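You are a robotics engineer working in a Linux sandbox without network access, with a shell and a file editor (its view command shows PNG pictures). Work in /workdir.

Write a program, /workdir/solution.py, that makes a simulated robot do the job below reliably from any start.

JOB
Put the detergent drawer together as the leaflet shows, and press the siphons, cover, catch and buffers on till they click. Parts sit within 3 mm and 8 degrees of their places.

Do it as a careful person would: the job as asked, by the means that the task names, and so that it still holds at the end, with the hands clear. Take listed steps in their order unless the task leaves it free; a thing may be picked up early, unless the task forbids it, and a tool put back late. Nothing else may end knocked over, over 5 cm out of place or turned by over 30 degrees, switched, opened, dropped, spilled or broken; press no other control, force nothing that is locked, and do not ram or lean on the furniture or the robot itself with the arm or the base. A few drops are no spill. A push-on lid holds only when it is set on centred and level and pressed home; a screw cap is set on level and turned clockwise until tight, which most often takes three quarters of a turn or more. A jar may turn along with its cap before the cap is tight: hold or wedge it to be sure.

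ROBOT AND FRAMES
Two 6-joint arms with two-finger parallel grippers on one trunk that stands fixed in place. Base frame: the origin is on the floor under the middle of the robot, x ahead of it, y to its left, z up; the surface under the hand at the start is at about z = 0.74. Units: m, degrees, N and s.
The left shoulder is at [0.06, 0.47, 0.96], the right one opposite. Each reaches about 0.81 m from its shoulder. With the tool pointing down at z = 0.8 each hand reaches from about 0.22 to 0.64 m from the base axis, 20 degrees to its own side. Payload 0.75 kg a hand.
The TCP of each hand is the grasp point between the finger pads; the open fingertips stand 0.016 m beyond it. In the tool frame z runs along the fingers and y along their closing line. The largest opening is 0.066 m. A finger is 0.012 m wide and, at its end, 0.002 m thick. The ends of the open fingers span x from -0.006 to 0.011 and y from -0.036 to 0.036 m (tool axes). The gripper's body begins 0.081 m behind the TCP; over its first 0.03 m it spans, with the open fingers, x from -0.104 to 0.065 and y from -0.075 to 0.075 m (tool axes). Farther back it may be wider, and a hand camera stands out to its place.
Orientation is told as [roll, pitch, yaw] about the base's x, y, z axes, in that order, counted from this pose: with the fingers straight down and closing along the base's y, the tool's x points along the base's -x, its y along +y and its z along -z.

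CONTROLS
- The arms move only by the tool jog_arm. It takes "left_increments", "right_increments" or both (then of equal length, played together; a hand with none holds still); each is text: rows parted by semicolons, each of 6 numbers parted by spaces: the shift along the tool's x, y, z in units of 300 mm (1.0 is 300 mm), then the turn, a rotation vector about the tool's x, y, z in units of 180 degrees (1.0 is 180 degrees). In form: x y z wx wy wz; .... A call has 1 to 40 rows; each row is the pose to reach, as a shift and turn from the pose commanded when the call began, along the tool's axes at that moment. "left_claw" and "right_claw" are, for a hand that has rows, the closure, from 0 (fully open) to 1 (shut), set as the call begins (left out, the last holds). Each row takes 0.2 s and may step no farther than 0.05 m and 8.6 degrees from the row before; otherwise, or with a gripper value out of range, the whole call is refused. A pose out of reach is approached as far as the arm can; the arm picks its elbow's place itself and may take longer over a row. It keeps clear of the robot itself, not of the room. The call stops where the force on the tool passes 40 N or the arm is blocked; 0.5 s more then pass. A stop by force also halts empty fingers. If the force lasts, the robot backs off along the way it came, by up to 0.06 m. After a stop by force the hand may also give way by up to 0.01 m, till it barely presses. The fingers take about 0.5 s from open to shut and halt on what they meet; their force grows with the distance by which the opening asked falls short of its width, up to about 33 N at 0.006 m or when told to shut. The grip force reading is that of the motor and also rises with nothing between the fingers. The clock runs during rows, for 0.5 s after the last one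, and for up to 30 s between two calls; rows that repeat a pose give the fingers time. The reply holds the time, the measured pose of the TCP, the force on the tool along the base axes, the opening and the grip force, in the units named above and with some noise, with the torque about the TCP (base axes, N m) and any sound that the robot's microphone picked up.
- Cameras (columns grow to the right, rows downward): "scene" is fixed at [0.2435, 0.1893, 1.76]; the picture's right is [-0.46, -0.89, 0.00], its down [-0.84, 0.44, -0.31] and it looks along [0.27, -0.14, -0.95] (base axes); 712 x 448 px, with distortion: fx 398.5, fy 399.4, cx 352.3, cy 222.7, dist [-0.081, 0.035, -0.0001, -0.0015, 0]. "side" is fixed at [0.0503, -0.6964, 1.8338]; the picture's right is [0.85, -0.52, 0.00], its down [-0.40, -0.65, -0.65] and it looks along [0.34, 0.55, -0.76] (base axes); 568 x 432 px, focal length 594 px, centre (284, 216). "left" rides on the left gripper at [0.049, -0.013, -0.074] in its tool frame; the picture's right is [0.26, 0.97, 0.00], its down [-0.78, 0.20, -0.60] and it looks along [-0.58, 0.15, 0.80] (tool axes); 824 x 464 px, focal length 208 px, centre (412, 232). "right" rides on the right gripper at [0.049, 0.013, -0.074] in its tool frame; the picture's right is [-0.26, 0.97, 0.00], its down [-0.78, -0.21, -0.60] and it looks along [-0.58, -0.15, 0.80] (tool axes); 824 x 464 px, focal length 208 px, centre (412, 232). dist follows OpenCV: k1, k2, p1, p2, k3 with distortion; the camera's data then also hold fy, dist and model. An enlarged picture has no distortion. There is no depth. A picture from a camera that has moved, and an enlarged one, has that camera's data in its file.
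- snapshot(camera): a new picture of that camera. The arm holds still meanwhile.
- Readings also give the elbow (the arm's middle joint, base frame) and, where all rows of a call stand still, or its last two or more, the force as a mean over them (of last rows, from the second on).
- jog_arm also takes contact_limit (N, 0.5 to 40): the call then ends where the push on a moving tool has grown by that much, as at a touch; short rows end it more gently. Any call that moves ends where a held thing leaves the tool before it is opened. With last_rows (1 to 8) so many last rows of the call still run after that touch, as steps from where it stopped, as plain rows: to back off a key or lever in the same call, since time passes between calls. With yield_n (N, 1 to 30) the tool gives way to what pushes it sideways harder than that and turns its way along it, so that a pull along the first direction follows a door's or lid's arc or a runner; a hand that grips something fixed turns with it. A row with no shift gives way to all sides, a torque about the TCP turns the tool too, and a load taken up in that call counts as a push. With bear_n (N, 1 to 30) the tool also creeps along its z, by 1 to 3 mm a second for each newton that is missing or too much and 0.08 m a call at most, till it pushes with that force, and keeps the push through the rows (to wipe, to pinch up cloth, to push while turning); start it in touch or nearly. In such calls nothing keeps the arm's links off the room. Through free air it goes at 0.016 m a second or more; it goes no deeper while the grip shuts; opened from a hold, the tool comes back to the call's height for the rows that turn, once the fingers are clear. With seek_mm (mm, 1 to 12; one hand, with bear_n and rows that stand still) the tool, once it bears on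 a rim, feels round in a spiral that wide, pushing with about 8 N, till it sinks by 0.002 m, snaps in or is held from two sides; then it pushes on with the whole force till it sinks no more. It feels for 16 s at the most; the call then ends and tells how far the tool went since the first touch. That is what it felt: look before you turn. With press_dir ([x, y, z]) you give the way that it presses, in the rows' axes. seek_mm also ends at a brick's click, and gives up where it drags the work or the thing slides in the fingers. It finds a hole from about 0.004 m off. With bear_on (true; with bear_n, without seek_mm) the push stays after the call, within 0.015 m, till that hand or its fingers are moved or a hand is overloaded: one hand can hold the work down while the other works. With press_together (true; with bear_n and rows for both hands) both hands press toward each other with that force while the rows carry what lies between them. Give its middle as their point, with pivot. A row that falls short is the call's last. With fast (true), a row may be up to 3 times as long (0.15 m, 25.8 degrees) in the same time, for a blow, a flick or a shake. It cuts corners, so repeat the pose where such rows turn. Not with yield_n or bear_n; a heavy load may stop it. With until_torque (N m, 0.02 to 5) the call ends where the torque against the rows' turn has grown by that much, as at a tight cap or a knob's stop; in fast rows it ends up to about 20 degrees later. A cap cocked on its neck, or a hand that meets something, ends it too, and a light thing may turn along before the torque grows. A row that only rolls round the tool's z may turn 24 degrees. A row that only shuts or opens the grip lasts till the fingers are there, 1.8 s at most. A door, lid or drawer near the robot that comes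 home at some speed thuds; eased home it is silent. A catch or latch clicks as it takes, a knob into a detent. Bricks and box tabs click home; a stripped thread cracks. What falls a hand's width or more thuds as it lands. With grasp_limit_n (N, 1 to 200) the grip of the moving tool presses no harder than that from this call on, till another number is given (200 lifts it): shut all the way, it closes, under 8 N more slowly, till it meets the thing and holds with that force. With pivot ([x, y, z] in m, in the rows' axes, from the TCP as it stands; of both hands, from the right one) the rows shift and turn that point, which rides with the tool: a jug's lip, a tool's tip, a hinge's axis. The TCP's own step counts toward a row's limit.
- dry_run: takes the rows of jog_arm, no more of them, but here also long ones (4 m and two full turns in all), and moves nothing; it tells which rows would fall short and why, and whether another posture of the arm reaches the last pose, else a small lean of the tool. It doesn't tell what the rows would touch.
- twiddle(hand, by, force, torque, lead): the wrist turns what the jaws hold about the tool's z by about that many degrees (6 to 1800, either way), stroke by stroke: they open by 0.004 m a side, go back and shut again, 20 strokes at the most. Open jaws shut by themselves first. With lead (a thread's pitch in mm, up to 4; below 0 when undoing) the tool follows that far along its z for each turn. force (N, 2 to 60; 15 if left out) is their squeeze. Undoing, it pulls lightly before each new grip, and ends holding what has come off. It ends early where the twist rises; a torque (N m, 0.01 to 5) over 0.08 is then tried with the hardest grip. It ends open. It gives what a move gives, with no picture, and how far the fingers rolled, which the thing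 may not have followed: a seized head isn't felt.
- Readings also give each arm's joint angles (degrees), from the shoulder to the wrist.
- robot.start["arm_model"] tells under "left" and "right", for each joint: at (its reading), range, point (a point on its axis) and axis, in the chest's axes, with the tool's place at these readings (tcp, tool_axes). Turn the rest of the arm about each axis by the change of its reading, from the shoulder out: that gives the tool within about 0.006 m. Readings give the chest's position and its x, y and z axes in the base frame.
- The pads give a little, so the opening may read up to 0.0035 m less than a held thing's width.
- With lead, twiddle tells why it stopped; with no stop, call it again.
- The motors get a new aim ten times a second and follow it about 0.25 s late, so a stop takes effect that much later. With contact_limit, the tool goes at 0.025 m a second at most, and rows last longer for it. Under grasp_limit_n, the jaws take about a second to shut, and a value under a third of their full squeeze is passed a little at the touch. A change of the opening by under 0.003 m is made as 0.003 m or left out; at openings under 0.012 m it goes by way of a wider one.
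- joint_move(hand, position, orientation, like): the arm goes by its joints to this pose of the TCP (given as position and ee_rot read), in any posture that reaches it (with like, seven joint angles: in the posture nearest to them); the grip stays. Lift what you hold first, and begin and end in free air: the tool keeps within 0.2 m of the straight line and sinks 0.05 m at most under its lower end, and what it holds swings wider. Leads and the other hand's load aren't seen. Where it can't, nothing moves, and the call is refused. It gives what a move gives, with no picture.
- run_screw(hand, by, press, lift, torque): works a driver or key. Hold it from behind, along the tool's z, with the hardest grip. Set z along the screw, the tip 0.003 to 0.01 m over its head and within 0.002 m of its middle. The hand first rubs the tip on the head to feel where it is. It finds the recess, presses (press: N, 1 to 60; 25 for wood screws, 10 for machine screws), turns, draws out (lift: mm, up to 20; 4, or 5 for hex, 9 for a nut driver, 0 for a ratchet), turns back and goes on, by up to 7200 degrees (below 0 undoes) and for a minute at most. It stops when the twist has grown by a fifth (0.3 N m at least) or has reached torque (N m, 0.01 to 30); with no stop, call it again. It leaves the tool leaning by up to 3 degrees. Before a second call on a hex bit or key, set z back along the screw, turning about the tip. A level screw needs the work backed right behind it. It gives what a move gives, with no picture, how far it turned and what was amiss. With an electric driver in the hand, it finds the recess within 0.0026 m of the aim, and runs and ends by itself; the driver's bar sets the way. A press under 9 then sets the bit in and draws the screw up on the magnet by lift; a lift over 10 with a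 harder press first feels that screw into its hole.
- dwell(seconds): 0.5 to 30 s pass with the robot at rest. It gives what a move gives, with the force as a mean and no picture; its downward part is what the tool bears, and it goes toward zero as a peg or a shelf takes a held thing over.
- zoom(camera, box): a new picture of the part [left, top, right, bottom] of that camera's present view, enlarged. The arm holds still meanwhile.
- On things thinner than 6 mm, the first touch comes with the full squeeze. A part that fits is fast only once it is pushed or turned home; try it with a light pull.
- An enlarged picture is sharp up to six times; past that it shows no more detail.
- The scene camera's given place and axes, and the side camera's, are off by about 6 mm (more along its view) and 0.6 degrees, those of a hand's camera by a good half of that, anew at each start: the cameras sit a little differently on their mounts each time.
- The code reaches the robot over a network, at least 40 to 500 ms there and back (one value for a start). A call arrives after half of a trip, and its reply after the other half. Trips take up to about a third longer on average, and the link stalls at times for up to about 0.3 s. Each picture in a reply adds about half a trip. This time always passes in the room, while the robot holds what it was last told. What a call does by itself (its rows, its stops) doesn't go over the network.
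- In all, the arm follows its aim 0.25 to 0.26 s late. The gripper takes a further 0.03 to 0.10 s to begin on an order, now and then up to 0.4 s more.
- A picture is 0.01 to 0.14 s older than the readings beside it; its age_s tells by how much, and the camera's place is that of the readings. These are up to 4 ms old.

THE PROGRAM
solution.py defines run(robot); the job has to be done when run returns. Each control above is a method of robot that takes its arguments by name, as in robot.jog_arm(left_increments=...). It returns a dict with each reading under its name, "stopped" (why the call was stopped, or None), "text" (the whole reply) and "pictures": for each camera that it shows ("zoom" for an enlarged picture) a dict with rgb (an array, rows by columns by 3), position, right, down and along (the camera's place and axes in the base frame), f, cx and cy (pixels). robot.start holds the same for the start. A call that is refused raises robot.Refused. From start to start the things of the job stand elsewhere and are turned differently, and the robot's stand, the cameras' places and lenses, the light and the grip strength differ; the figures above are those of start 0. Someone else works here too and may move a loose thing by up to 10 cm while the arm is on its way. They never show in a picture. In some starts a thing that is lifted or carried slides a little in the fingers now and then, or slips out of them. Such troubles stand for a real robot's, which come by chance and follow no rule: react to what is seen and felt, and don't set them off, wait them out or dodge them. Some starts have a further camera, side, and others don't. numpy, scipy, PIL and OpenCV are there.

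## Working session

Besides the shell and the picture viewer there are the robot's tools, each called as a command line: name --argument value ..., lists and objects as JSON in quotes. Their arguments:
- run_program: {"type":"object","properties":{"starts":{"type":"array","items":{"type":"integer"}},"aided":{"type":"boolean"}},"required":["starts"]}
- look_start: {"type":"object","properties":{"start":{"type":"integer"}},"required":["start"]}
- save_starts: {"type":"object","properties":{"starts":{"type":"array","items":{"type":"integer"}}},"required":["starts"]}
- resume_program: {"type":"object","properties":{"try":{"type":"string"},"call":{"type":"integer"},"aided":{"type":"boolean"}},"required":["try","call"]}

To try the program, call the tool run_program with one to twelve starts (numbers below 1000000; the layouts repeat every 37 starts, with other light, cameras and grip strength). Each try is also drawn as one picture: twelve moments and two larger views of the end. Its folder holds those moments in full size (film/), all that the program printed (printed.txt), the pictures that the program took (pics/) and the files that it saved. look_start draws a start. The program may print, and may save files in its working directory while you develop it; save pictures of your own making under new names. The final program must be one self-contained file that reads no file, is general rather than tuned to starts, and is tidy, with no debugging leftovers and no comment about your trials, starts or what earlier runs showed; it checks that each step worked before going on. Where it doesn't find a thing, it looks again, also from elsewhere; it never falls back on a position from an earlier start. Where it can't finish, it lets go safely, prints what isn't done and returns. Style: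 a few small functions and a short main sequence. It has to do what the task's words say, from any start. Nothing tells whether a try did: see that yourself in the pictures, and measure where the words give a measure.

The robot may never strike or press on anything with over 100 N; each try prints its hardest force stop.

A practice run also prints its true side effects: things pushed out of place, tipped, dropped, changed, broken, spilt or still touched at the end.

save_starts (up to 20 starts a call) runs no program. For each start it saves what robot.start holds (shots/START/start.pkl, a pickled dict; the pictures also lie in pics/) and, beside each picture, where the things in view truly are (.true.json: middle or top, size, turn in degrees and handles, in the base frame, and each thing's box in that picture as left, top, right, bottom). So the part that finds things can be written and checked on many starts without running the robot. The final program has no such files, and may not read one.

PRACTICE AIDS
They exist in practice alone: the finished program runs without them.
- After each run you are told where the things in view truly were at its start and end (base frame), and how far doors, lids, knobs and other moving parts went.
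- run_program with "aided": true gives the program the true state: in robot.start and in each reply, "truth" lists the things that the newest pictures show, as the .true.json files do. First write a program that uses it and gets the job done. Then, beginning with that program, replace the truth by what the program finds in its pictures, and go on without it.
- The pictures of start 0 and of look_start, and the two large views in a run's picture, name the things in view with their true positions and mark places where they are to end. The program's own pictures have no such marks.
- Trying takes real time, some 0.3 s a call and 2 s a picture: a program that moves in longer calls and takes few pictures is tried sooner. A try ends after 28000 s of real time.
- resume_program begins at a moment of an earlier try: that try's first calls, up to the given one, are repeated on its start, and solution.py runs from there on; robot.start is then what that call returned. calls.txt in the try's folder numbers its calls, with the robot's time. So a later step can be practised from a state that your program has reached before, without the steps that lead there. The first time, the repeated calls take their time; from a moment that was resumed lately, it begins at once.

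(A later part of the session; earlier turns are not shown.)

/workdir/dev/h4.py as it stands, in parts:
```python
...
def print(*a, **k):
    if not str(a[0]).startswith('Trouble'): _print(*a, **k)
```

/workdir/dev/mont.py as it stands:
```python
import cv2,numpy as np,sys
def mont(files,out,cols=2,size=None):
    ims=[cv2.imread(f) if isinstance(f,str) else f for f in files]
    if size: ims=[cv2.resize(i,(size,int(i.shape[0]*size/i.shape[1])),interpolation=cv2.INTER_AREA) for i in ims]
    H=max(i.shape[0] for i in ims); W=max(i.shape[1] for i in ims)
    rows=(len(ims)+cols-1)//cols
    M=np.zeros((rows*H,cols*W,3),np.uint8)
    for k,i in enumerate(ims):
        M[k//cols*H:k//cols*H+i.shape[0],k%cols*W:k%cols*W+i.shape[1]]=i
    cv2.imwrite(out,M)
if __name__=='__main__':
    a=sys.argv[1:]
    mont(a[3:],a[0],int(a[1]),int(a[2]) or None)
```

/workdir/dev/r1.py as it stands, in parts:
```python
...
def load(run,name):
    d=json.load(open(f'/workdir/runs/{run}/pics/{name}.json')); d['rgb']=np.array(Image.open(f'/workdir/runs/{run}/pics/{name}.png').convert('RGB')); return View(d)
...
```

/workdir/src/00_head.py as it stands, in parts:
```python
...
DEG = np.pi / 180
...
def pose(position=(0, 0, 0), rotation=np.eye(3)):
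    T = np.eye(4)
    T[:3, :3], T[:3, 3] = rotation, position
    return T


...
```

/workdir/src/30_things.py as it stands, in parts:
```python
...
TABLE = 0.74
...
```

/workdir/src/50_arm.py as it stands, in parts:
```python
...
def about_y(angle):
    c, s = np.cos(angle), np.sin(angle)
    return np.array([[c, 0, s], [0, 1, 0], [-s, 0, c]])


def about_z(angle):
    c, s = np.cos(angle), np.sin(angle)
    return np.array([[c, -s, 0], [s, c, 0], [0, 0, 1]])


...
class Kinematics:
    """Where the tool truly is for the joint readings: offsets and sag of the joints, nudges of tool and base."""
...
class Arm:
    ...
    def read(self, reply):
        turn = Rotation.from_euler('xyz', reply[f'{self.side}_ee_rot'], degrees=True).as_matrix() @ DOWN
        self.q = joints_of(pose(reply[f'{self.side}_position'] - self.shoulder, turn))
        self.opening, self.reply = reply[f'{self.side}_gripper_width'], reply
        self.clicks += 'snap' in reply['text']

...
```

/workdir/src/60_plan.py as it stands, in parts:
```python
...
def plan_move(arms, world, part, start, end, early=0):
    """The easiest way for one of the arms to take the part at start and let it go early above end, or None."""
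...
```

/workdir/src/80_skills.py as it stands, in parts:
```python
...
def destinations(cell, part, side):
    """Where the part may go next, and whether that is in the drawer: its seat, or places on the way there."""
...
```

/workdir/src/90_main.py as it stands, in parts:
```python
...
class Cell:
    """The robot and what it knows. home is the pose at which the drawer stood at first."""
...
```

```bash
cd /workdir; grep -E "DROP|RESULT|poses|TROUBLE|PLAN|HAND|CHECKPOINT" runs/039_start47/log.txt | cut -c1-200; ls runs/039_start47 | grep -v '^f[0-9]'
```

```text
 244 PLAN far_divider left cost 2.4 lean -8 [-38.64   0.    46.27] 0.004 True
 358 PLAN far_divider right cost 1.9 lean 0 [-2.5  0.  46. ] 0.004 True
 456 PLAN near_divider left cost 2.2 lean -8 [-38.64   0.    46.27] 0.004 True
 543 PLAN green_gate right cost 3.5 lean -20 [-0.    0.39 66.87] 0.02 True
 570 DROP green gate 0.1
 600 CHECKPOINT drop green gate call 264
 642   poses 10 [(2.18, 0.0), (2.13, 0.0), (0.55, -0.0), (0.42, -0.1)]
 643 TROUBLE the green gate cannot be reached ['  File "solution.py", line 1692, in fetch']
 719   poses 6 [(2.21, 0.0), (0.65, -0.0)]
 720 TROUBLE the green gate cannot be reached ['  File "solution.py", line 1692, in fetch']
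 791   poses 11 [(2.27, 0.0), (2.21, -0.0), (2.02, -0.1), (0.5, -0.0), (0.44, 0.0)]
 792 PLAN green_gate right cost 9.8 pinch P [ 0.   -0.71 -0.71] [ 0.   10.96 47.72] 0.044
 835 HAND right [ 0.    0.34 -0.94] [-0.   -0.39 66.87] 0.02 [ 0.4  -0.06  0.83]
 971 RESULT green gate True
 971 PLAN yellow_baffle right cost 6.2 lean -36 [-0.    2.68 66.44] 0.02 True
1066 PLAN pink_siphon right cost 0.2 lean 0 [ 0.  -2.5 43. ] 0.016 True
1093 DROP pink siphon 0.5
1123 CHECKPOINT drop pink siphon call 460
1157   poses 4 [(1.7, -0.1), (1.65, 0.0), (0.0, 1.0)]
1178 PLAN pink_siphon right cost 7.0 pinch P [-1.  0.  0.] [10.  0. 38.] 0.016
1261 HAND right [ 0.87  0.   -0.5 ] [-10.16   0.    14.9 ] 0.016 [0.48 0.09 0.93]
1354 HAND left [-0.07  0.   -1.  ] [-1.94  0.   43.15] 0.016 [0.4  0.07 0.9 ]
1497 RESULT pink siphon True
1499 PLAN blue_siphon right cost 0.1 lean 0 [ 0.   2.5 43. ] 0.016 True
1593 PLAN cover right cost 0.3 lean 0 [-18.    2.5  22. ] 0.016 True
1655 PLAN sieve right cost 2.6 lean -16 [ 0.   -0.2  64.38] 0.008 True
1676 DROP sieve 0.5
1695 CHECKPOINT drop sieve call 654
1726   poses 16 []
1770   poses 15 [(1.34, -0.0)]
1776 PLAN sieve right cost 3.9 pinch P [ 0. -1.  0.] [ 0.  26.5 18.5] 0.058
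1815 HAND right [ 0.    0.71 -0.71] [  0.   -21.45  30.69] 0.058 [0.49 0.05 0.9 ]
1870 HAND left [-0.   -0.59 -0.81] [ 0.    6.72 61.  ] 0.008 [0.39 0.05 0.87]
1976 RESULT sieve True
1978 PLAN far_buffer right cost 0.3 lean 0 [ 0.  -2.5 19.5] 0.018000000000000002 True
2004 DROP far buffer 0.1
2030 CHECKPOINT drop far buffer call 775
2067   poses 4 [(1.41, -0.1), (1.12, 0.0)]
2099 PLAN far_buffer right cost 3.7 pinch P [ 0. -1.  0.] [ 0. 10.  5.] 0.018000000000000002
2166 HAND right [0.26 0.   0.97] [ 0.31  0.   -2.44] 0.018000000000000002 [0.46 0.09 0.92]
2220 TROUBLE the fingers did not close on the far buffer ['  File "solution.py", line 1835, in hand_over']
2273 HAND right [0. 1. 0.] [  3. -10.   8.] 0.016 [0.51 0.09 0.95]
2309 TROUBLE the left hand does not see the far buffer ['  File "solution.py", line 1826, in hand_over']
2367 HAND right [0. 1. 0.] [  3. -10.   8.] 0.016 [0.49 0.01 0.94]
2435 TROUBLE the fingers did not close on the far buffer ['  File "solution.py", line 1835, in hand_over']
2535   poses 4 [(1.36, 0.0), (1.2, -0.0)]
2561 PLAN far_buffer right cost 3.7 pinch P [ 0. -1.  0.] [ 0. 10.  5.] 0.018000000000000002
2638 HAND right [0. 0. 1.] [-3.  0. -5.] 0.018000000000000002 [0.42 0.11 0.95]
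2681 TROUBLE the left hand does not see the far buffer ['  File "solution.py", line 1826, in hand_over']
2746 HAND right [-0.26  0.97  0.  ] [ -0.31 -10.44   8.  ] 0.016 [ 0.47 -0.12  0.95]
2784 TROUBLE the left hand does not see the far buffer ['  File "solution.py", line 1826, in hand_over']
2784 RESULT far buffer False
2838 PLAN near_buffer right cost 0.2 lean 0 [ 0.   2.5 19.5] 0.018000000000000002 True
2873 DROP near buffer 0.8
2899 CHECKPOINT drop near buffer call 959
2939   poses 4 [(1.4, -0.1), (1.19, 0.0)]
2955 PLAN near_buffer right cost 3.6 pinch P [ 0. -1.  0.] [ 0. 10.  5.] 0.018000000000000002
3032 HAND right [0.26 0.   0.97] [ 0.31  0.   -5.44] 0.018000000000000002 [0.47 0.02 0.89]
3088 TROUBLE the fingers did not close on the near buffer ['  File "solution.py", line 1835, in hand_over']
3135 HAND right [0. 0. 1.] [-3.   0.  -3.5] 0.018000000000000002 [0.49 0.06 0.89]
3193 TROUBLE the fingers did not close on the near buffer ['  File "solution.py", line 1835, in hand_over']
3244 HAND right [0. 1. 0.] [  3. -10.   8.] 0.016 [ 0.45 -0.11  0.93]
3283 TROUBLE the left hand does not see the near buffer ['  File "solution.py", line 1826, in hand_over']
3377   poses 4 [(1.4, 0.0), (1.21, -0.0)]
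3399 PLAN near_buffer right cost 3.8 pinch P [ 0. -1.  0.] [ 0. 10.  5.] 0.018000000000000002
3479 HAND right [0. 0. 1.] [-3.  0. -2.] 0.018000000000000002 [0.41 0.15 0.95]
3518 TROUBLE the left hand does not see the near buffer ['  File "solution.py", line 1826, in hand_over']
3578 HAND right [0. 0. 1.] [-3.  0. -2.] 0.018000000000000002 [0.41 0.01 0.92]
3642 HAND left [ 0.  0. -1.] [ 0.   2.5 19.5] 0.018000000000000002 [ 0.5  -0.02  0.95]
3665 TROUBLE the right hand does not see the near buffer ['  File "solution.py", line 1826, in hand_over']
3665 RESULT near buffer False
3700 PLAN catch right cost 0.4 lean 0 [ 2.5  0.  20. ] 0.028 True
3724 DROP catch 1.0
3742 CHECKPOINT drop catch call 1164
3778   poses 14 [(1.62, -1.0), (1.22, 1.0), (0.86, 0.2), (0.81, -0.1), (0.62, 0.2)]
3827 PLAN catch right cost 3.5 pinch P [0. 0. 1.] [-3.   0.  -4.5] 0.028
3872 HAND right [0. 1. 0.] [  0.  -10.    8.5] 0.02 [0.45 0.01 0.94]
3927 HAND left [ 0.  0. -1.] [-2.5  0.  20. ] 0.028 [ 0.49 -0.12  0.9 ]
4013 RESULT catch True
4049 PLAN front left cost 2.9 lean -20 [ -0.   -20.39  66.37] 0.022 True
calls.txt
cp_drop_catch.pkl
cp_drop_far_buffer.pkl
cp_drop_green_gate.pkl
cp_drop_near_buffer.pkl
cp_drop_pink_siphon.pkl
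cp_drop_sieve.pkl
drop_catch.jpg
drop_far_buffer.jpg
drop_green_gate.jpg
drop_near_buffer.jpg
drop_pink_siphon.jpg
drop_sieve.jpg
dump1.pkl
dump10.pkl
dump11.pkl
dump2.pkl
dump3.pkl
dump4.pkl
dump5.pkl
dump6.pkl
dump7.pkl
dump8.pkl
dump9.pkl
film
film.png
fits.pkl
log.txt
over1.pkl
over10.pkl
over11.pkl
over2.pkl
over3.pkl
over4.pkl
over5.pkl
over7.pkl
over8.pkl
over9.pkl
pics
printed.txt
solution.py
```

```bash
cd /workdir; cat src/30_things.py; sed -n '/2099 PLAN/,/2435 TROUBLE/p' runs/039_start47/log.txt | grep -v "move" | cut -c1-160 | head -50
```

```text
# ---------------------------------------------------------------- the things of the job (mm)

GREY, WHITE, DARK, BLACK = (140, 143, 146), (228, 228, 224), (48, 50, 53), (28, 28, 28)
PINK, BLUE, GREEN, YELLOW = (225, 100, 155), (65, 145, 220), (80, 185, 105), (220, 190, 50)
ORANGE, STEEL, TEAL, WOOD = (245, 140, 50), (125, 129, 134), (25, 70, 72), (150, 112, 72)
TABLE = 0.74
SIDES = (-1, 1)


class Thing:
    """Something on the table. Its origin lies in its underside, which rests base mm above the table.

    Its main colour shows in patches up to patchy mm apart. Its carrier is the thing or the arm that bears it.
    """

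    def __init__(self, name, solids, grips=(), turns=1, base=0, patchy=4):
        self.name, self.solids, self.grips, self.turns = name, solids, grips, turns
        self.base, self.patchy = base * MM, patchy * MM
        self.corners = np.concatenate([solid.corners for solid in solids])
        self.radius = np.linalg.norm(self.corners[:, :2], axis=1).max()
        self.height = self.corners[:, 2].max()
        self.pose, self.carrier, self.fallen = None, None, False

    def lose(self):
        """From now on the thing may lie anywhere and anyhow."""
        self.pose, self.carrier, self.fallen = None, None, True


class Part(Thing):
    """A thing with a seat (x, y, z, yaw) in the drawer, whose guides it meets at the height entry.

    turns is the number of its turns about z that look alike, 0 if it is round.
    A grip is (x, y, z) of the pinch, the yaw of the closing line, and the width there.
    """

    def __init__(self, name, solids, turns, seat, entry, grips, clicks=False, early=0, **looks):
        super().__init__(name, solids, grips, turns, **looks)
        self.seat = pose(np.array(seat[:3]) * MM, rot(seat[3] * DEG * Z))
        self.entry, self.clicks, self.early = (entry - seat[2]) * MM, clicks, early * MM
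        self.top = np.array([*np.array(grips[0][:2]) * MM, self.height])
        self.done, self.tries = False, 0


def rib(middle, span, bottom, top, across=False):
    """A guide rib with a roof-like top, thin along x (or along y, if across)."""
    section = [(middle + side * half, z) for side in SIDES for half, z in ((1.75, bottom), (1.75, top - 1.5), (0.55, top))]
    return Solid([(v, u, z) if across else (u, v, z) for u, z in section for v in span], WHITE)


def post(x, y, radius, bottom, top, chamfer, colour=WHITE):
    return lathe(x, y, [(radius, bottom), (radius, top - chamfer[1]), (radius - chamfer[0], top)], colour)


def hole(y, half, colour, square=False):
    """The dark mouth of a hole in an underside."""
    shade = np.multiply(colour, 0.4)
    if square:
        return box((-half, half), (y - half, y + half), (-0.05, 0.05), shade)
    return lathe(0, y, [(half, -0.05), (half, 0.05)], shade)


def drawer_shape():
    """x points to the drawer's rear, y to its far side."""
    solids = [box((-115, 115), (-70, 70), (0, 4), WHITE), box((-138, -114), (-60, 60), (0, 4.3), WHITE),
              box((114, 141), (-64, 64), (31.4, 35.8), WHITE),
              post(-62, 0, 4.3, 4, 38, (1.1, 2), PINK), post(84, 0, 4.3, 4, 38, (1.1, 2), BLUE),
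              post(48, 0, 3.5, 4, 60, (0.9, 1.5))]
    for s in SIDES:
        solids += [box((-115, 115), (s * 70, s * 67.4), (0, 50), WHITE), box((s * 115, s * 112.4), (-70, 70), (0, 50), WHITE),
                   post(-128, s * 45, 4, 4.3, 43.5, (2.2, 3.5)), rib(73 + s * 31.4, (61, 67.4), 4, 48)]
        solids += [rib(-s * 20 + t * 4.1, (s * 61, s * 67.4), 4, 48) for t in SIDES]
        solids += [rib(t * 20 + u * 4.1, (s * 106, s * 112.4), 4, 48, True) for t in SIDES for u in SIDES]
    solids += [post(128, y, 3.5, 35.8, 46, (0.9, 1.6)) for y in (-50, 0, 50)]
    return solids + [box((x - 1.8, x + 1.8), (s * 35, s * 53), (4, 4.1), (100, 105, 112))
                     for x, s in ((-66, 1), (-53.7, -1), (-46.3, -1))]


def holder_shape(half, slots, clips):
    """A board with slots along x, each between pairs of clips."""
    return [box((-half[0], half[0]), (-half[1], half[1]), (0, 5), WOOD)] + [
        box(clip, (slot + s * 2.45, slot + s * 7), (1, 16), WOOD) for slot in slots for clip in clips for s in SIDES]


def divider(name, y, yaw):
    solids = [box((-111.5, 111.5), (-2, 2), (0, 46), WHITE)] + [rib(20 + s * 4.15, (-7, 0), 0, 43.5) for s in SIDES]
    grips = [(x, 0, 38, 90, 4) for x in (0, -20, -40, 45, -60, 62)]
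    return Part(name, solids, 1, (0, y, 4, yaw), 48, grips, base=5)


def gate(name, colour, x, y):
    solids = [box((-22, 22), (-2, 2), (0, 46), colour), box((-10, 10), (-2, 2), (45, 62), colour)]
    return Part(name, solids, 2, (x, y, 4, 90), 48, [(0, 0, 57, 90, 4), (0, 0, 58.5, 0, 20)], base=5)


def siphon(name, colour, x):
    solids = [post(0, 0, 8, 0, 40, (1.2, 2), colour), hole(0, 6.2, colour)]
    return Part(name, solids, 0, (x, 0, 4, 0), 38, [(0, 0, 35, 0, 16)], clicks=True, early=12)


def buffer(name, y):
    solids = [post(0, 0, 9, 0, 16, (1.5, 3), BLACK), hole(0, 5, BLACK)]
    return Part(name, solids, 0, (128, y, 36, 0), 46, [(0, 0, 11.5, 0, 18)], clicks=True)


def parts_in_order():
    """The parts in the order of the leaflet."""
    cover = [box((-38, 38), (-22, 22), (0, 2.5), BLUE), box((-26, -10), (-8, 8), (1, 18), BLUE)]
    sieve = [box((-29, 29), (-21.5, 21.5), (0, 43), STEEL), box((-4, 4), (-18, 18), (2, 61), STEEL),
             box((-25.8, 25.8), (-18.3, 18.3), (2, 43.05), DARK)]
    front = [box((-11, 11), (-84, 84), (0, 60), WHITE), box((-21, -11), (-40, 40), (39, 47), TEAL),
             box((-11.2, -10), (-66, 66), (12, 30), TEAL)] + [hole(45 * s, 6, WHITE, True) for s in SIDES]
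    catch = [box((-10, 10), (-14, 14), (0, 11), ORANGE), box((-10, 10), (-14, 14), (10, 17), ORANGE, fillet=1.5),
             hole(0, 5, ORANGE, True)]
    return [divider('far divider', 20, 180), divider('near divider', -20, 0),
            gate('green gate', GREEN, 20, -44.5), gate('yellow baffle', YELLOW, -20, 44.5),
            siphon('pink siphon', PINK, -62), siphon('blue siphon', BLUE, 84),
            Part('cover', cover, 1, (66, 0, 50, 0), 60, [(-18, 0, 14, yaw, 16) for yaw in (0, 90)], clicks=True),
            Part('sieve', sieve, 2, (73, 44.5, 4, 0), 50, [(0, 0, 56, 0, 8)], patchy=16),
            buffer('far buffer', 50), buffer('near buffer', -50),
            Part('catch', catch, 2, (128, 0, 36, 0), 46, [(0, 0, 12, 90, 28)], clicks=True),
            Part('front', front, 1, (-128, 0, 4, 0), 44, [(0, y, 58, 0, 22) for y in (0, -20, 20, -40, 40)])]


class World:
    """All things, each with the pose at which it was last seen."""

    def __init__(self):
        self.drawer = Thing('drawer', drawer_shape(), [(x, -68.7, 44, 90, 2.6) for x in (-5, -25, -45, 45, -65)], base=3, patchy=14)
        self.mat = Thing('mat', [box((-164.7, 164.7), (-94.7, 94.7), (0, 3), DARK)], turns=2)
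        self.holders = [Thing('divider holder', holder_shape((90, 45), (-24, 24), ((-84, -66), (66, 84))), turns=2, patchy=36),
                        Thing('gate holder', holder_shape((28, 45), (-24, 24), ((-15, 15),)), turns=2, patchy=24)]
        self.leaflet = Thing('leaflet', [Solid([(x, y, z) for x, z in ((0, 0), (135, 290), (170, 0)) for y in (-210, 210)], WHITE)])
        self.parts = parts_in_order()
        self.things = [self.leaflet, self.drawer, self.mat] + self.holders + self.parts

    def others(self, left_out=None):
        """Solids and poses of the things whose places are known."""
        return [(t.solids, t.pose) for t in self.things if t.pose is not None and t is not left_out]

    def supposing(self, thing, T):
        """Solids and poses of the other things, if this one were at T with the parts that it bears."""
        return [(t.solids, T @ inv(thing.pose) @ t.pose if t.carrier is thing else t.pose)
                for t in self.things if t.pose is not None and t is not thing]

    def put(self, thing, T):
        """Note a thing's new pose; the parts that it bears go with it."""
        for part in self.parts:
            if part.carrier is thing:
                part.pose = T @ inv(thing.pose) @ part.pose
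        thing.pose = T
2099 PLAN far_buffer right cost 3.7 pinch P [ 0. -1.  0.] [ 0. 10.  5.] 0.018000000000000002
2127   fit 877 look_at far buffer s0.76 n57 [ 1.6  0.5 -2.4] [-0.2  0.8  0.1] 0.1s
2127   fit 878 look_at far buffer s0.76 n57 [ 0.1  0.  -0.2] [-0.   0.2  0. ] 0.0s
2134   opening 15.0 of 18.000000000000004
2161   fit 879 locate  s0.75 n597 [ 0.3 -0.3  0. ] [ 0.3 -0.   0.1] 0.5s
2161   fit 880 locate  s0.74 n594 [-0.  0.  0.] [ 0.  0. -0.] 0.4s
2161   fit 881 fit_part far buffer s0.39 n64 [ 2.  -0.8  2.1] [-0.1 -0.1 -0.1] 0.2s
2161   fit 882 fit_part far buffer s0.54 n77 [ 3.8  0.2 -3.2] [-3.6 13.4 -0.9] 0.2s
2166 HAND right [0.26 0.   0.97] [ 0.31  0.   -2.44] 0.018000000000000002 [0.46 0.09 0.92]
2190   fit 883 fit_part far buffer s0.66 n69 [ 0.8 -0.4  1. ] [ 5.9 -3.4  0.5] 0.1s
2190   fit 884 fit_part far buffer s0.67 n70 [ 0.6 -0.4  1.1] [ 5.9 -3.8  0.9] 0.1s
2201   fit 885 hand_over far buffer s0.51 n154 [1.3 0.8 0.1] [ 0.2 -0.2  0. ] 0.1s
2205   fit 886 hand_over far buffer s0.48 n169 [ 0.6 -1.8 -1.8] [-0.5  0.  -0.1] 0.1s
2220   opening 0.0 of 18.000000000000004
2220 TROUBLE the fingers did not close on the far buffer ['  File "solution.py", line 1835, in hand_over']
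2249   fit 887 measure drawer s0.81 n667 [ 0.  -0.   0.1] [-0. -0.  0.] 0.3s
2250   fit 888 measure drawer s0.50 n551 [-0.7 -9.5  3.7] [ 0.2 -0.8  0. ] 0.3s
2250   fit 889 measure drawer s0.46 n396 [ 1.1 16.6  1.6] [ 0.3 -0.3  0.1] 0.3s
2250   fit 890 measure drawer s0.53 n430 [0.  0.1 0.3] [ 0.1 -2.5  0. ] 0.2s
2250   fit 891 measure drawer s0.46 n391 [ 1.4 17.3 -4.2] [ 1.4 -2.   0.2] 0.3s
2251   fit 892 measure drawer s0.43 n343 [-0.2 -4.2 -1.1] [ 0.7 -2.3  0.1] 0.2s
2269   fit 893 fit_part far buffer s0.66 n69 [ 0.1 -1.1  1.6] [  0.  -13.5  -0.9] 0.1s
2269   fit 894 fit_part far buffer s0.69 n72 [-0.1 -1.   2. ] [  0.1 -14.1  -0.5] 0.1s
2273 HAND right [0. 1. 0.] [  3. -10.   8.] 0.016 [0.51 0.09 0.95]
2296   fit 895 fit_part far buffer s0.67 n82 [ 0.  -1.2 -1.4] [ 1.5  1.5 -2.7] 0.1s
2296   fit 896 fit_part far buffer s0.68 n82 [-0.  -1.2 -1.4] [ 1.6  1.6 -2.8] 0.1s
2309   fit 897 hand_over far buffer s0.29 n33 [-2.9 -6.5 -4.6] [1.3 1.4 0.1] 0.1s
2309 TROUBLE the left hand does not see the far buffer ['  File "solution.py", line 1826, in hand_over']
2336   fit 898 measure drawer s0.81 n668 [ 0. -0.  0.] [-0. -0. -0.] 0.4s
2337   fit 899 measure drawer s0.40 n336 [-0.5 -6.7  2.7] [ 0.3 -0.5  0. ] 0.4s
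2337   fit 900 measure drawer s0.46 n398 [ 1.1 16.6  1.5] [ 0.3 -0.3  0.1] 0.4s
2337   fit 901 measure drawer s0.53 n430 [-0.   0.1  0.4] [ 0.1 -2.6  0. ] 0.3s
2338   fit 902 measure drawer s0.46 n396 [ 1.3 17.5 -3.2] [ 1.3 -2.1  0.1] 0.3s
2338   fit 903 measure drawer s0.43 n344 [-0.2 -4.2 -1.1] [ 0.7 -2.3  0.1] 0.4s
2363   fit 904 fit_part far buffer s0.67 n84 [-0.  -1.1  0.1] [-0.  -0.  -1.2] 0.1s
2363   fit 905 fit_part far buffer s0.68 n86 [-0.  -1.1 -0. ] [-0.   0.1 -1.2] 0.1s
2367 HAND right [0. 1. 0.] [  3. -10.   8.] 0.016 [0.49 0.01 0.94]
2390   fit 906 fit_part far buffer s0.68 n86 [ 0.8 -0.  -0.8] [ 0.1  1.2 -0. ] 0.1s
2390   fit 907 fit_part far buffer s0.68 n86 [ 0.8 -0.  -0.8] [ 0.1  1.2 -0. ] 0.1s
2405   fit 908 hand_over far buffer s0.33 n40 [-1.8 -8.1 -5.6] [ 1.2  1.1 -0.1] 0.1s
2409   fit 909 hand_over far buffer s0.35 n58 [0.3 2.  0.1] [ 1.3  0.5 -0.3] 0.1s
2435   opening 19.7 of 16.0
2435 TROUBLE the fingers did not close on the far buffer ['  File "solution.py", line 1835, in hand_over']
```

```bash
cd /workdir; cat src/50_arm.py src/60_plan.py
```

```text
# ---------------------------------------------------------------- the arms

UPPER_ARM, FOREARM, HAND = np.array([0.05955, 0, 0.3]), 0.3, 0.1997
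LIMITS = np.radians([[-170, -95, 27, -165, 12, -170], [170, 68.5, 165, 165, 120, 170]])
SLACK = np.radians([4, 1.5, 4, 4, 4, 4])
STIFFNESS = np.array([43, 265, 227, 10, 37, 10.4])
SAG = np.radians([0, 0.155, 0.113, 0, 0, 0])            # of the joints, for each N m of their load
RUB = np.radians([0, 0.06, 0, 0, 0, 0])                 # their play in friction, for each N m
JITTER = np.radians([0.05, 0.15, 0.3, 0.1, 0.2, 0.1])   # by how much the motors miss an aim
DOWN = np.diag([-1.0, 1, -1])
WIDEST = 0.066


def about_y(angle):
    c, s = np.cos(angle), np.sin(angle)
    return np.array([[c, 0, s], [0, 1, 0], [-s, 0, c]])


def about_z(angle):
    c, s = np.cos(angle), np.sin(angle)
    return np.array([[c, -s, 0], [s, c, 0], [0, 0, 1]])


def chain(q):
    """The tool's pose from the shoulder, and each joint's axis and a point on it."""
    waist = about_z(q[0])
    fore = waist @ about_y(q[1] + q[2])
    rolled = fore @ about_z(q[3])
    tool = rolled @ about_y(q[4]) @ about_z(q[5])
    elbow = waist @ about_y(q[1]) @ UPPER_ARM
    wrist = elbow + FOREARM * fore[:, 2]
    axes = np.array([Z, waist[:, 1], waist[:, 1], fore[:, 2], rolled[:, 1], tool[:, 2]])
    return pose(wrist + HAND * tool[:, 2], tool), axes, np.array([0 * Z, 0 * Z, elbow, wrist, wrist, wrist])


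def joints_of(T):
    """The joint angles for a pose of the tool from the shoulder; out of reach the arm points at it."""
    wrist = T[:3, 3] - HAND * T[:3, 2]
    upper, crank = np.linalg.norm(UPPER_ARM), np.arctan2(UPPER_ARM[0], UPPER_ARM[2])
    bend = np.arccos(np.clip((wrist @ wrist - upper ** 2 - FOREARM ** 2) / (2 * upper * FOREARM), -1, 0.98))
    lean = np.arctan2(np.hypot(*wrist[:2]), wrist[2]) - np.arctan2(FOREARM * np.sin(bend), upper + FOREARM * np.cos(bend))
    waist = np.arctan2(wrist[1], wrist[0])
    M = (about_z(waist) @ about_y(lean + bend)).T @ T[:3, :3]
    return np.array([waist, lean - crank, bend + crank, np.arctan2(M[1, 2], M[0, 2]), np.arccos(np.clip(M[2, 2], -1, 1)),
                     np.arctan2(M[2, 1], -M[2, 0])])


def gravity(q):
    """The torques of the arm's own weight."""
    T, axes, points = chain(q)
    centres = np.array([points[2] / 2, (points[2] + points[3]) / 2, points[3] + 0.08 * T[:3, 2]])
    weights = np.array([7.8, 6.9, 8.8]) * (np.arange(6)[:, None] < [2, 4, 6])
    levers = weights @ centres - weights.sum(1)[:, None] * points
    return levers[:, 0] * axes[:, 1] - levers[:, 1] * axes[:, 0]


def reaches(q, slack=0):
    """Whether the joints are within their limits, widened by a share of the slack that those leave."""
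    return (q > LIMITS[0] - slack * SLACK).all() and (q < LIMITS[1] + slack * SLACK).all()


def rows_for(a, b):
    step = gap(chain(b)[0], chain(a)[0])
    return int(max(np.linalg.norm(step[:3]) / 0.044, np.linalg.norm(step[3:]) / (7.4 * DEG))) + 1


class Kinematics:
    """Where the tool truly is for the joint readings: offsets and sag of the joints, nudges of tool and base."""
    SPREAD = np.r_[[0.04] * 6, 1e-6, 0.005, 0.005, 0.01, 0.01, 1e-6, [0.0007] * 3, [0.005] * 3, 0.01, 0.01, 0.003, [0.004] * 3]

    def __init__(self, shoulder, errors):
        self.errors = errors
        self.offsets, self.sag, tool, base = (errors * self.SPREAD).reshape(4, 6)
        self.base, self.tip = nudged(pose(shoulder), base), nudged(np.eye(4), tool)

    def tool(self, q):
        return self.base @ chain(q + self.offsets + self.sag * gravity(q))[0] @ self.tip

    def joints(self, T, rounds=3):
        q = true = joints_of(inv(self.base) @ T @ inv(self.tip)) - self.offsets
        for _ in range(rounds):
            q = true - self.sag * gravity(q)
        return q


def fingers(opening):
    half = opening / 2 / MM
    corners = [(x, half + y, z) for xs, ys, z in (((-2, 8), (0, 1.6), 16), ((-18.6, 16.9), (4.5, 22.5), -30))
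               for x in xs for y in ys]
    return [Solid(np.multiply(corners, (1, side, 1)), BLACK, sharp=False) for side in SIDES]


def knuckles(opening):
    """The fingers' roots, with some room to spare."""
    half = opening / 2 / MM
    corners = [(x, half + y, z) for xs, ys, z in (((-20, 18), (4, 24), -29), ((-31, 32), (5, 32), -51), ((-24, 24), (0, 36), -76))
               for x in xs for y in ys]
    return [Solid(np.multiply(corners, (1, side, 1)), BLACK) for side in SIDES]


PALM = [box((-42, 25), (-81, 81), (-106, -69), BLACK), box((33, 67), (-31, 31), (-95, -62), BLACK),
        box((-45, 45), (-50, 50), (-190, -100), BLACK),
        Solid([(x, y, z) for x, z in ((-60, -118), (-107, -89), (-122, -125), (-74, -147)) for y in (-32, 32)], BLACK)]


class Arm:
    """One arm. It keeps the aim of its motors, and learns how far the joints trail that aim.

    grasp is the planned pose of the tool on the held thing; grip is the measured pose of that thing from the tool.
    """

    def __init__(self, robot, side):
        self.robot, self.side, start = robot, side, robot.start
        self.shoulder = np.add(start['chest position'], start['arm_model'][side]['point'][1])
        self.model = Kinematics(self.shoulder, np.zeros(24))
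        self.bias, self.friction = np.radians([[0, 0, 0, 0, 0.14, 0], [0.08, 0.4, 0.43, 0.14, 0.25, 0.13]])
        self.held = self.grasp = self.grip = self.other = None
        self.clicks, self.width, self.watching = 0, 0, False
        self.read(start)
        self.aim, self.mount = self.q, inv(self.tool) @ View(start['pictures'][side]).pose
        self.outward = np.sign(self.shoulder[1])
        self.rest = joints_of(pose((0.18, 0.08 * self.outward, 0.09), DOWN))

    @property
    def tool(self):
        return self.model.tool(self.q)

    def read(self, reply):
        turn = Rotation.from_euler('xyz', reply[f'{self.side}_ee_rot'], degrees=True).as_matrix() @ DOWN
        self.q = joints_of(pose(reply[f'{self.side}_position'] - self.shoulder, turn))
        self.opening, self.reply = reply[f'{self.side}_gripper_width'], reply
        self.clicks += 'snap' in reply['text']

    def start(self):
        """Go to the place of rest; from then on the aim of the motors is known."""
        self.read(self.robot.joint_move(hand=self.side, position=list(self.shoulder + chain(self.rest)[0][:3, 3]),
                                        orientation=[0, 0, 0]))
        self.aim = self.rest

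    def play(self, aims, **options):
        """Send the motors through these aims, one a row unless that is too long a step."""
        aims = [q for a, b in zip([self.aim] + aims, aims) for q in np.linspace(a, b, rows_for(a, b) + 1)[1:]]
        for first in range(0, len(aims), 24):
            back = inv(chain(self.aim)[0])
            steps = [back @ chain(q)[0] for q in aims[first:first + 24]]
            rows = ';'.join(' '.join(f'{v:.6f}' for v in (*T[:3, 3] / 0.3, *rotvec(T[:3, :3]) / np.pi)) for T in steps)
            self.read(self.robot.jog_arm(**{f'{self.side}_increments': rows}, **options))
            self.other.read(self.reply)
            self.aim = aims[first:first + 24][-1]
            if self.reply['stopped']:
                self.aim = self.q
                raise Trouble(f'the {self.side} arm stopped: {self.reply["stopped"]}')

    def aim_for(self, q, ways=0):
        """The aim at which the joints come to rest at q, when they have moved these ways."""
        load = gravity(q)
        return q - SAG * load - self.bias + (self.friction + RUB * abs(load)) * np.clip(ways / JITTER, -1, 1)

    def follow(self, path, free=True):
        """Take the joints along the path; what they miss its end by in free air is learnt from."""
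        self.watching = False
        ways = path - np.r_[[self.q] * 3, path][:len(path)]
        aims = [self.aim_for(q, way) for q, way in zip(path, ways)]
        self.play(aims + aims[-1:] * (1 + (len(path) > 4)))
        miss = free * (abs(ways[-1]) > JITTER) * np.clip(self.q - path[-1], -3 * JITTER, 3 * JITTER)
        self.bias += 0.1 * miss
        self.friction = np.maximum(self.friction - 0.07 * miss * np.sign(ways[-1]), 0)

    def move(self, goal, step=0.012, free=True, exact=True):
        """Move the tool straight to the goal; if it need not be exact, as near to that way as the arm can."""
        way = gap(goal, self.tool)
        count = int(max(np.linalg.norm(way[:3]) / step, np.linalg.norm(way[3:]) / (3 * DEG))) + 1
        path = np.array([self.model.joints(nudged(goal, way * (k / count - 1))) for k in range(1, count + 1)])
        if exact and not reaches(path, 1):
            raise Trouble(f'the {self.side} arm does not reach')
        self.follow(np.clip(path, LIMITS[0] - SLACK, LIMITS[1] + SLACK), free)

    def settle(self, goal, tolerance, point=(0, 0, 0), tries=4):
        """Move to the goal until this point of the tool is within the tolerance of it, sideways above all."""
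        for _ in range(tries):
            self.move(goal)
            if np.linalg.norm((apply(self.tool, point) - apply(goal, point)) * [1, 1, 0.6]) < tolerance:
                return

    def push(self, point, force):
        """Push with this point of the tool, by the springs of the joints."""
        T, axes, points = chain(self.q)
        bends = np.cross(axes, apply(T, point) - points) @ force / STIFFNESS
        aim = self.aim_for(self.q, bends) + bends
        self.play([(self.aim + aim) / 2, aim, aim])

    def relax(self):
        """Aim at where the arm is, so that it pushes on nothing."""
        self.push((0, 0, 0), 0 * Z)

    def open_to(self, opening):
        self.play([self.aim] * 4, **{f'{self.side}_claw': float(np.clip(1 - opening / WIDEST, 0, 1))})

    def view(self, points=None, most=3):
        """A view from the hand's camera: all of it, or enlarged round the points."""
        eye = self.tool @ self.mount
        if points is None:
            return View(self.robot.snapshot(camera=self.side)['pictures'][self.side], eye)
        return enlarged(self.robot, self.side, eye, points, most)

    def hand(self):
        """The fingers, which are known exactly, and the rest of the hand, which is known roughly."""
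        return [(fingers(self.opening), self.tool)], [(knuckles(self.opening) + PALM, self.tool)]

    def load(self):
        return [(self.held.solids, self.tool @ self.grip)] if self.held else []

# ---------------------------------------------------------------- room for the hands

def skin(solids, spacing):
    """Points all over the solids' faces."""
    points = []
    for solid in solids:
        for a, b, c in solid.corners[ConvexHull(solid.corners).simplices]:
            count = int(max(np.linalg.norm([b - a, c - a, c - b], axis=1)) / spacing) + 1
            i, j = np.triu_indices(count + 1)
            points.append(a + np.outer(i, b - a) / count + np.outer(count - j, c - a) / count)
    points = np.concatenate(points)
    return points[np.unique(np.rint(points / spacing * 1.5), axis=0, return_index=True)[1]]


FINGER = np.r_[skin(fingers(0)[1:], 2.5 * MM), skin(knuckles(0)[1:], 6 * MM)]
BODY = skin(PALM, 10 * MM)


def hand_points(opening):
    finger = FINGER + opening / 2 * Y
    return np.r_[finger, finger * [1, -1, 1], BODY]


def clearance(points, things):
    """A lower bound of the distance between the points and the (solids, pose) pairs."""
    return min(solid.distance(local).min() for solids, T in things for local in [apply(inv(T), points)] for solid in solids)


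class Relief:
    """The height of what stands on the table, each thing grown sideways by the margin."""
    STEP, FIRST, SIZE = MM, np.array([0.1, -0.75]), np.array([950, 1500])

    def __init__(self, things, margin):
        heights = np.full(self.SIZE, TABLE, np.float32)
        for solids, T in things:
            for solid in solids:
                cells = (apply(T, solid.corners)[:, :2] - self.FIRST) / self.STEP
                low, high = np.clip([cells.min(0), cells.max(0) + 2], 0, self.SIZE).astype(int)
                x, y = (self.FIRST[k] + self.STEP * np.arange(low[k], high[k]) for k in (0, 1))
                normals = solid.planes[:, :3] @ T[:3, :3].T
                room = normals @ T[:3, 3] - solid.planes[:, 3] + 0.5 * self.STEP * np.hypot(*normals.T[:2])
                levels = (room - x[:, None, None] * normals[:, 0] - y[:, None] * normals[:, 1]) / (normals[:, 2] + 1e-9)
                upward = normals[:, 2] + 1e-9 > 0
                top, bottom = levels[..., upward].min(-1), levels[..., ~upward].max(-1)
                window = heights[low[0]:high[0], low[1]:high[1]]
                np.maximum(window, np.where(top > bottom, top, 0), out=window, casting='unsafe')
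        size = 2 * round(margin / self.STEP) + 1
        self.heights = cv2.dilate(heights, cv2.getStructuringElement(cv2.MORPH_ELLIPSE, (size, size)))

    def gaps(self, points):
        cells = np.clip(np.rint((points[..., :2] - self.FIRST) / self.STEP).astype(int), 0, self.SIZE - 1)
        return points[..., 2] - self.heights[cells[..., 0], cells[..., 1]]

    def headroom(self, T, points):
        """How far the points, at the pose T, are above everything."""
        return self.gaps(apply(T, points)).min()


def travel(arm, world, goal):
    """Swing the arm to the joint angles of the goal, arching over whatever is in the way."""
    relief, other_hand = Relief(world.others(), 12 * MM), sum(arm.other.hand(), arm.other.load())
    points = hand_points(arm.opening)
    if arm.held:
        points = np.r_[points, apply(arm.grip, skin(arm.held.solids, 8 * MM))]

    def room(T):
        return min(relief.headroom(T, points), clearance(apply(T, points[::5]), other_hand))

    ends = [room(arm.model.tool(q)) for q in (arm.q, goal)]
    fine = np.linspace(0, 1 - 1e-9, 60)
    wanted = np.minimum(0.025, np.minimum(ends[0] + 0.1 * fine, ends[1] + 0.1 * (1 - fine)) - 0.004)
    arches = np.outer([0, 4, 8, 14, 22, 32, 45], [0, -1, 1, 0, 0, 0])
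    for detour in np.radians(np.r_[arches, RANDOM.normal(arches[3], np.linspace(5, 25, 150)[:, None])]):
        def way(t):
            return arm.q + (goal - arm.q) * t + detour * np.sin(np.pi * t) ** 0.7

        tools = [arm.model.tool(way(t)) for t in fine]
        if all(room(T) > least for T, least in zip(tools, wanted)) and reaches(way(fine[3:-3, None]), 1):
            steps = np.array([gap(b, a) for a, b in zip(tools, tools[1:])])
            rows = np.maximum(np.linalg.norm(steps[:, :3], axis=1) / 0.036, np.linalg.norm(steps[:, 3:], axis=1) / (6.5 * DEG))
            done = np.r_[0, np.cumsum(rows + 1e-9)]
            pace = np.r_[0.2, 0.5, 0.8, np.ones(int(done[-1])), 0.8, 0.5, 0.25, 0.1]
            return arm.follow(np.array([way(t) for t in np.interp(np.cumsum(pace) / pace.sum() * done[-1], done, fine)]))
    raise Trouble(f'the {arm.side} arm finds no free way')


# ---------------------------------------------------------------- choosing grasps

PINCH = np.array([2.5, 0, 8]) * MM
CLEAR = TABLE + 0.08
Plan = collections.namedtuple('Plan', 'cost arm grasp width start end')


def grasps(part):
    """Poses of the tool on the part, each with the width between the fingers and a cost."""
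    for rank, (x, y, z, yaw, width) in enumerate(part.grips):
        for flip, lean in itertools.product((-90, 90), range(-48, 49, 4)):
            turn = about_z((yaw + flip) * DEG) @ about_y(lean * DEG) @ DOWN
            yield pose(np.array([x, y, z]) * MM - turn @ PINCH, turn), width * MM, abs(lean) / 10 + 0.5 * rank


def alike(part, T):
    """The poses in which the part looks as it does at T."""
    count = part.turns or 24
    return [T @ pose(rotation=about_z(2 * np.pi * k / count)) for k in range(count)]


def opening_for(width, spare):
    return np.clip(width + spare, 0.0135, WIDEST)


def raised(T, points):
    """T lifted till its points are clear of everything on the table."""
    return shifted(T, max(CLEAR - apply(T, points)[:, 2].min(), 0.03) * Z)


def awkwardness(q):
    _, shoulder, elbow, roll, pitch, twist = np.degrees(q)
    return (max(42 - elbow, 0) + max(shoulder - 62, 0) + max(25 - pitch, 0)) / 6 + abs(roll) / 60 + (twist / 110) ** 2


def strain(arm, relief, tool, points, rise):
    """How awkward it is to bring the tool straight down from rise above its pose; inf if it cannot be done."""
    q = arm.model.joints(tool, 1)
    if not reaches(np.array([q, arm.model.joints(shifted(tool, rise * Z), 1)]), 0.7 * bool(arm.held)):
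        return np.inf
    return awkwardness(q) if relief.headroom(tool, points) > 0.001 else np.inf


def easiest(arm, relief, poses, grasp, opening, lift=0):
    """The least strain for the tool at its grasp on any of the poses raised by lift, and that pose."""
    points = hand_points(opening)
    return min(((strain(arm, relief, shifted(T @ grasp, lift * Z), points, CLEAR - T[2, 3] - lift), T) for T in poses),
               key=lambda pair: pair[0])


def relief_with(world, part, T):
    return Relief(world.supposing(part, T) + [(part.solids, T)], 2 * MM)


def plan_move(arms, world, part, start, end, early=0):
    """The easiest way for one of the arms to take the part at start and let it go early above end, or None."""
    here, there = relief_with(world, part, start), relief_with(world, part, shifted(end, early * Z))
    plans = []
    for arm, (grasp, width, cost) in itertools.product(arms, grasps(part)):
        taking, first = easiest(arm, here, alike(part, start)[:1 if part.turns else None], grasp, opening_for(width, 0.012))
        if taking < np.inf:
            leaving, last = easiest(arm, there, alike(part, end), grasp, opening_for(width, 0.007), early)
            if leaving < np.inf:
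                plans.append(Plan(cost + taking + leaving, arm, grasp, width, first, last))
    return min(plans, key=lambda plan: plan.cost, default=None)


def plan_end(arm, world, part, end, early=0):
    """The pose like end at which the arm leaves the part best, as it holds it now, or None."""
    relief = Relief(world.others(part), 0)
    cost, T = easiest(arm, relief, alike(part, end), inv(arm.grip), opening_for(arm.width, 0.007), early)
    return T if cost < np.inf else None
```

```bash
cd /workdir; cat dev/all.py; cat dev/f2.py; cat dev/m3.py; python3 - <<'E'
s=open('src/30_things.py').read()
s=s.replace("[(0, 0, 35, 0, 16)], clicks","[(0, 0, 35, 0, 16), (0, 4, 34, 0, 16)], clicks").replace("[(0, 0, 11.5, 0, 18)], clicks","[(0, 0, 11.5, 0, 18), (0, 3, 12, 0, 18)], clicks")
open('src/30_things.py','w').write(s)
E
```

```text
import glob,pickle,sys,time,json
log=lambda *a: print(*a)
dump=lambda *a: None
for f in sorted(glob.glob('/workdir/src/*.py')): exec(compile(open(f).read(),f,'exec'))
sys.path.insert(0,'/workdir/dev')
from mont import mont
np.set_printoptions(precision=2,suppress=True,linewidth=200)
TN={'drawer':'detergent drawer','far divider':'long divider','near divider':'long divider','green gate':'liquid gate','yellow baffle':'prewash baffle','cover':'softener cover','sieve':'powder sieve','far buffer':'rubber buffer','near buffer':'rubber buffer','catch':'release catch','front':'drawer front'}
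def truth(s): return json.load(open(f'/workdir/shots/{s}/pics/000_scene.true.json'))['things']
def true_gap(L,thing,T):
    c=apply(T,(thing.corners.min(0)+thing.corners.max(0))/2)
    M=[t for t in L if t['name']==TN.get(thing.name,thing.name)]
    if not M: return None
    t=min(M,key=lambda t:np.linalg.norm(t['centre']-c)); span=360/(thing.turns or 1e9)
    return np.r_[(c-t['centre'])*1e3,(yaw_of(T)/DEG-t['yaw']+span/2)%span-span/2]
def overlay(view,solids,T,others=(),veil=(),k=1,spacing=3,crop=None,im=None):
    if im is None: im=cv2.resize(view.rgb.astype(np.uint8)[:,:,::-1],None,fx=k,fy=k,interpolation=cv2.INTER_CUBIC)
    e=Edges(view,solids,T,list(others),list(veil),4,spacing)
    if e.count:
        w,t=e.matches(T,1.0)
        for p,tt in zip(e.pixels,t):
            q=(p+0.5)*k-0.5
            cv2.circle(im,(int(q[0]*16),int(q[1]*16)),10,(0,200,0) if tt>0.3 else (0,0,255),-1,cv2.LINE_AA,4)
    if crop is not None: im=im[crop[1]*k:crop[3]*k,crop[0]*k:crop[2]*k]
    return im
exec(open('/workdir/dev/f1.py').read().split("if __name__")[0])
ims=[]
for k in sys.argv[2:]:
    t=time.time(); w,part,ev,pl=loaddump(sys.argv[1],k); print(k,part.name,end=' ')
    _j=judge
    def judge(*a): r=_j(*a); print("      j",r[0][:3,2].round(1),int(r[1]),int(r[2])) if len(sys.argv)<5 else 0; return r
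    T=best_pose(w,part,ev,pl); judge=_j
    if T is not None: print('    ',T[:3,3]*1e3,T[:3,2],'%.0fs'%(time.time()-t))
    ims+=[overlay(e.view,part.solids,T,w.others(part),e.veil) if T is not None else e.view.rgb.astype(np.uint8)[:,:,::-1] for e in ev]
mont(ims,'/workdir/v/m.jpg',len(ev),1560//len(ev))
RESUME = None
STOP = None
def run(real):
    try:
        if RESUME: cell, extra = restore(RESUME, real); home = extra['home']
        else:
            cell = Cell(Proxy(real)); look_round(cell); home = cell.world.drawer.pose
            miss = [t.name for t in cell.world.things if t.pose is None]
            if miss: print('missing', miss)
            for a in cell.arms: attempt(cell, calibrate, a)
            checkpoint('cal', cell, home=home)
        world = cell.world
        if world.drawer.pose[0, 3] > home[0, 3] - 0.05 and not world.parts[-2].done:
            attempt(cell, slide_drawer, shifted(home, -0.14 * home[:3, 1])); checkpoint('drag', cell, home=home)
        for part in world.parts:
            if part.name == STOP: break
            if not part.done:
                if part.name == 'front': attempt(cell, slide_drawer, home)
                attempt(cell, assemble, part); checkpoint(part.name, cell, home=home)
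        rest(cell)
    except Exception as t:
        print('FAILED', repr(t)); log(traceback.format_exc())
    print('real %.0f' % (time.time() - _T0), 'done', sum(p.done for p in cell.world.parts))
```

```bash
cd /workdir; cat > dev/l1.py <<'E'
exec(open('/workdir/dev/all.py').read())
class R: Refused=Exception
def offline(path):
    st=pickle.load(open(path,'rb')); r=R(); r.start=st['start']; cell=Cell(r); cell.scene.eye=st['eye']
    by={t.name:t for t in cell.world.things}
    for t in cell.world.things: t.pose,t.done,c=st['things'][t.name]; t.carrier=by.get(c)
    for a,d in zip(cell.arms,st['arms']): e=d.pop('errors'); a.__dict__.update(d); a.model=Kinematics(a.shoulder,e)
    return cell,by
if __name__=='__main__':
  cell,by=offline('runs/039_start47/cp_drop_far_buffer.pkl'); w=cell.world
  for name,r in (('far buffer',0.009),):
    part=by[name]
    for xy in ((0.42,-0.3),(0.34,-0.25),(0.55,-0.3),(0.65,-0.1),(0.56,0.05)):
        out=[]
        for h in range(0,360,45):
            part.pose=pose((*xy,TABLE+r),about_z(h*DEG)@about_y(np.pi/2)); t=time.time(); res='-'
            for T,inside in destinations(cell,part,np.sign(xy[1])):
                p=plan_move(cell.arms,w,part,part.pose,T,part.early*inside)
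                if p: res=('S' if inside else 'T')+p.arm.side[0]; break
            out.append(res+'%d'%(time.time()-t))
        print(name,xy,out,flush=True)
E
timeout 560 python3 dev/l1.py
```

```text
far buffer (0.42, -0.3) ['Sr1', '-17', '-16', '-21', 'Sr1', '-23', 'Sr2', '-28']
far buffer (0.34, -0.25) ['-27', '-21', '-17', '-24', 'Sr2', 'Sr1', 'Sr2', 'Sr1']
far buffer (0.55, -0.3) ['-15', '-18', '-22', 'Sr1', 'Sr1', 'Sr1', 'Sr1', '-15']
far buffer (0.65, -0.1) ['-17', '-17', '-16', '-15', 'Sr1', '-16', '-16', '-15']
far buffer (0.56, 0.05) ['-8', '-9', '-8', '-9', '-8', '-9', '-9', '-9']
```

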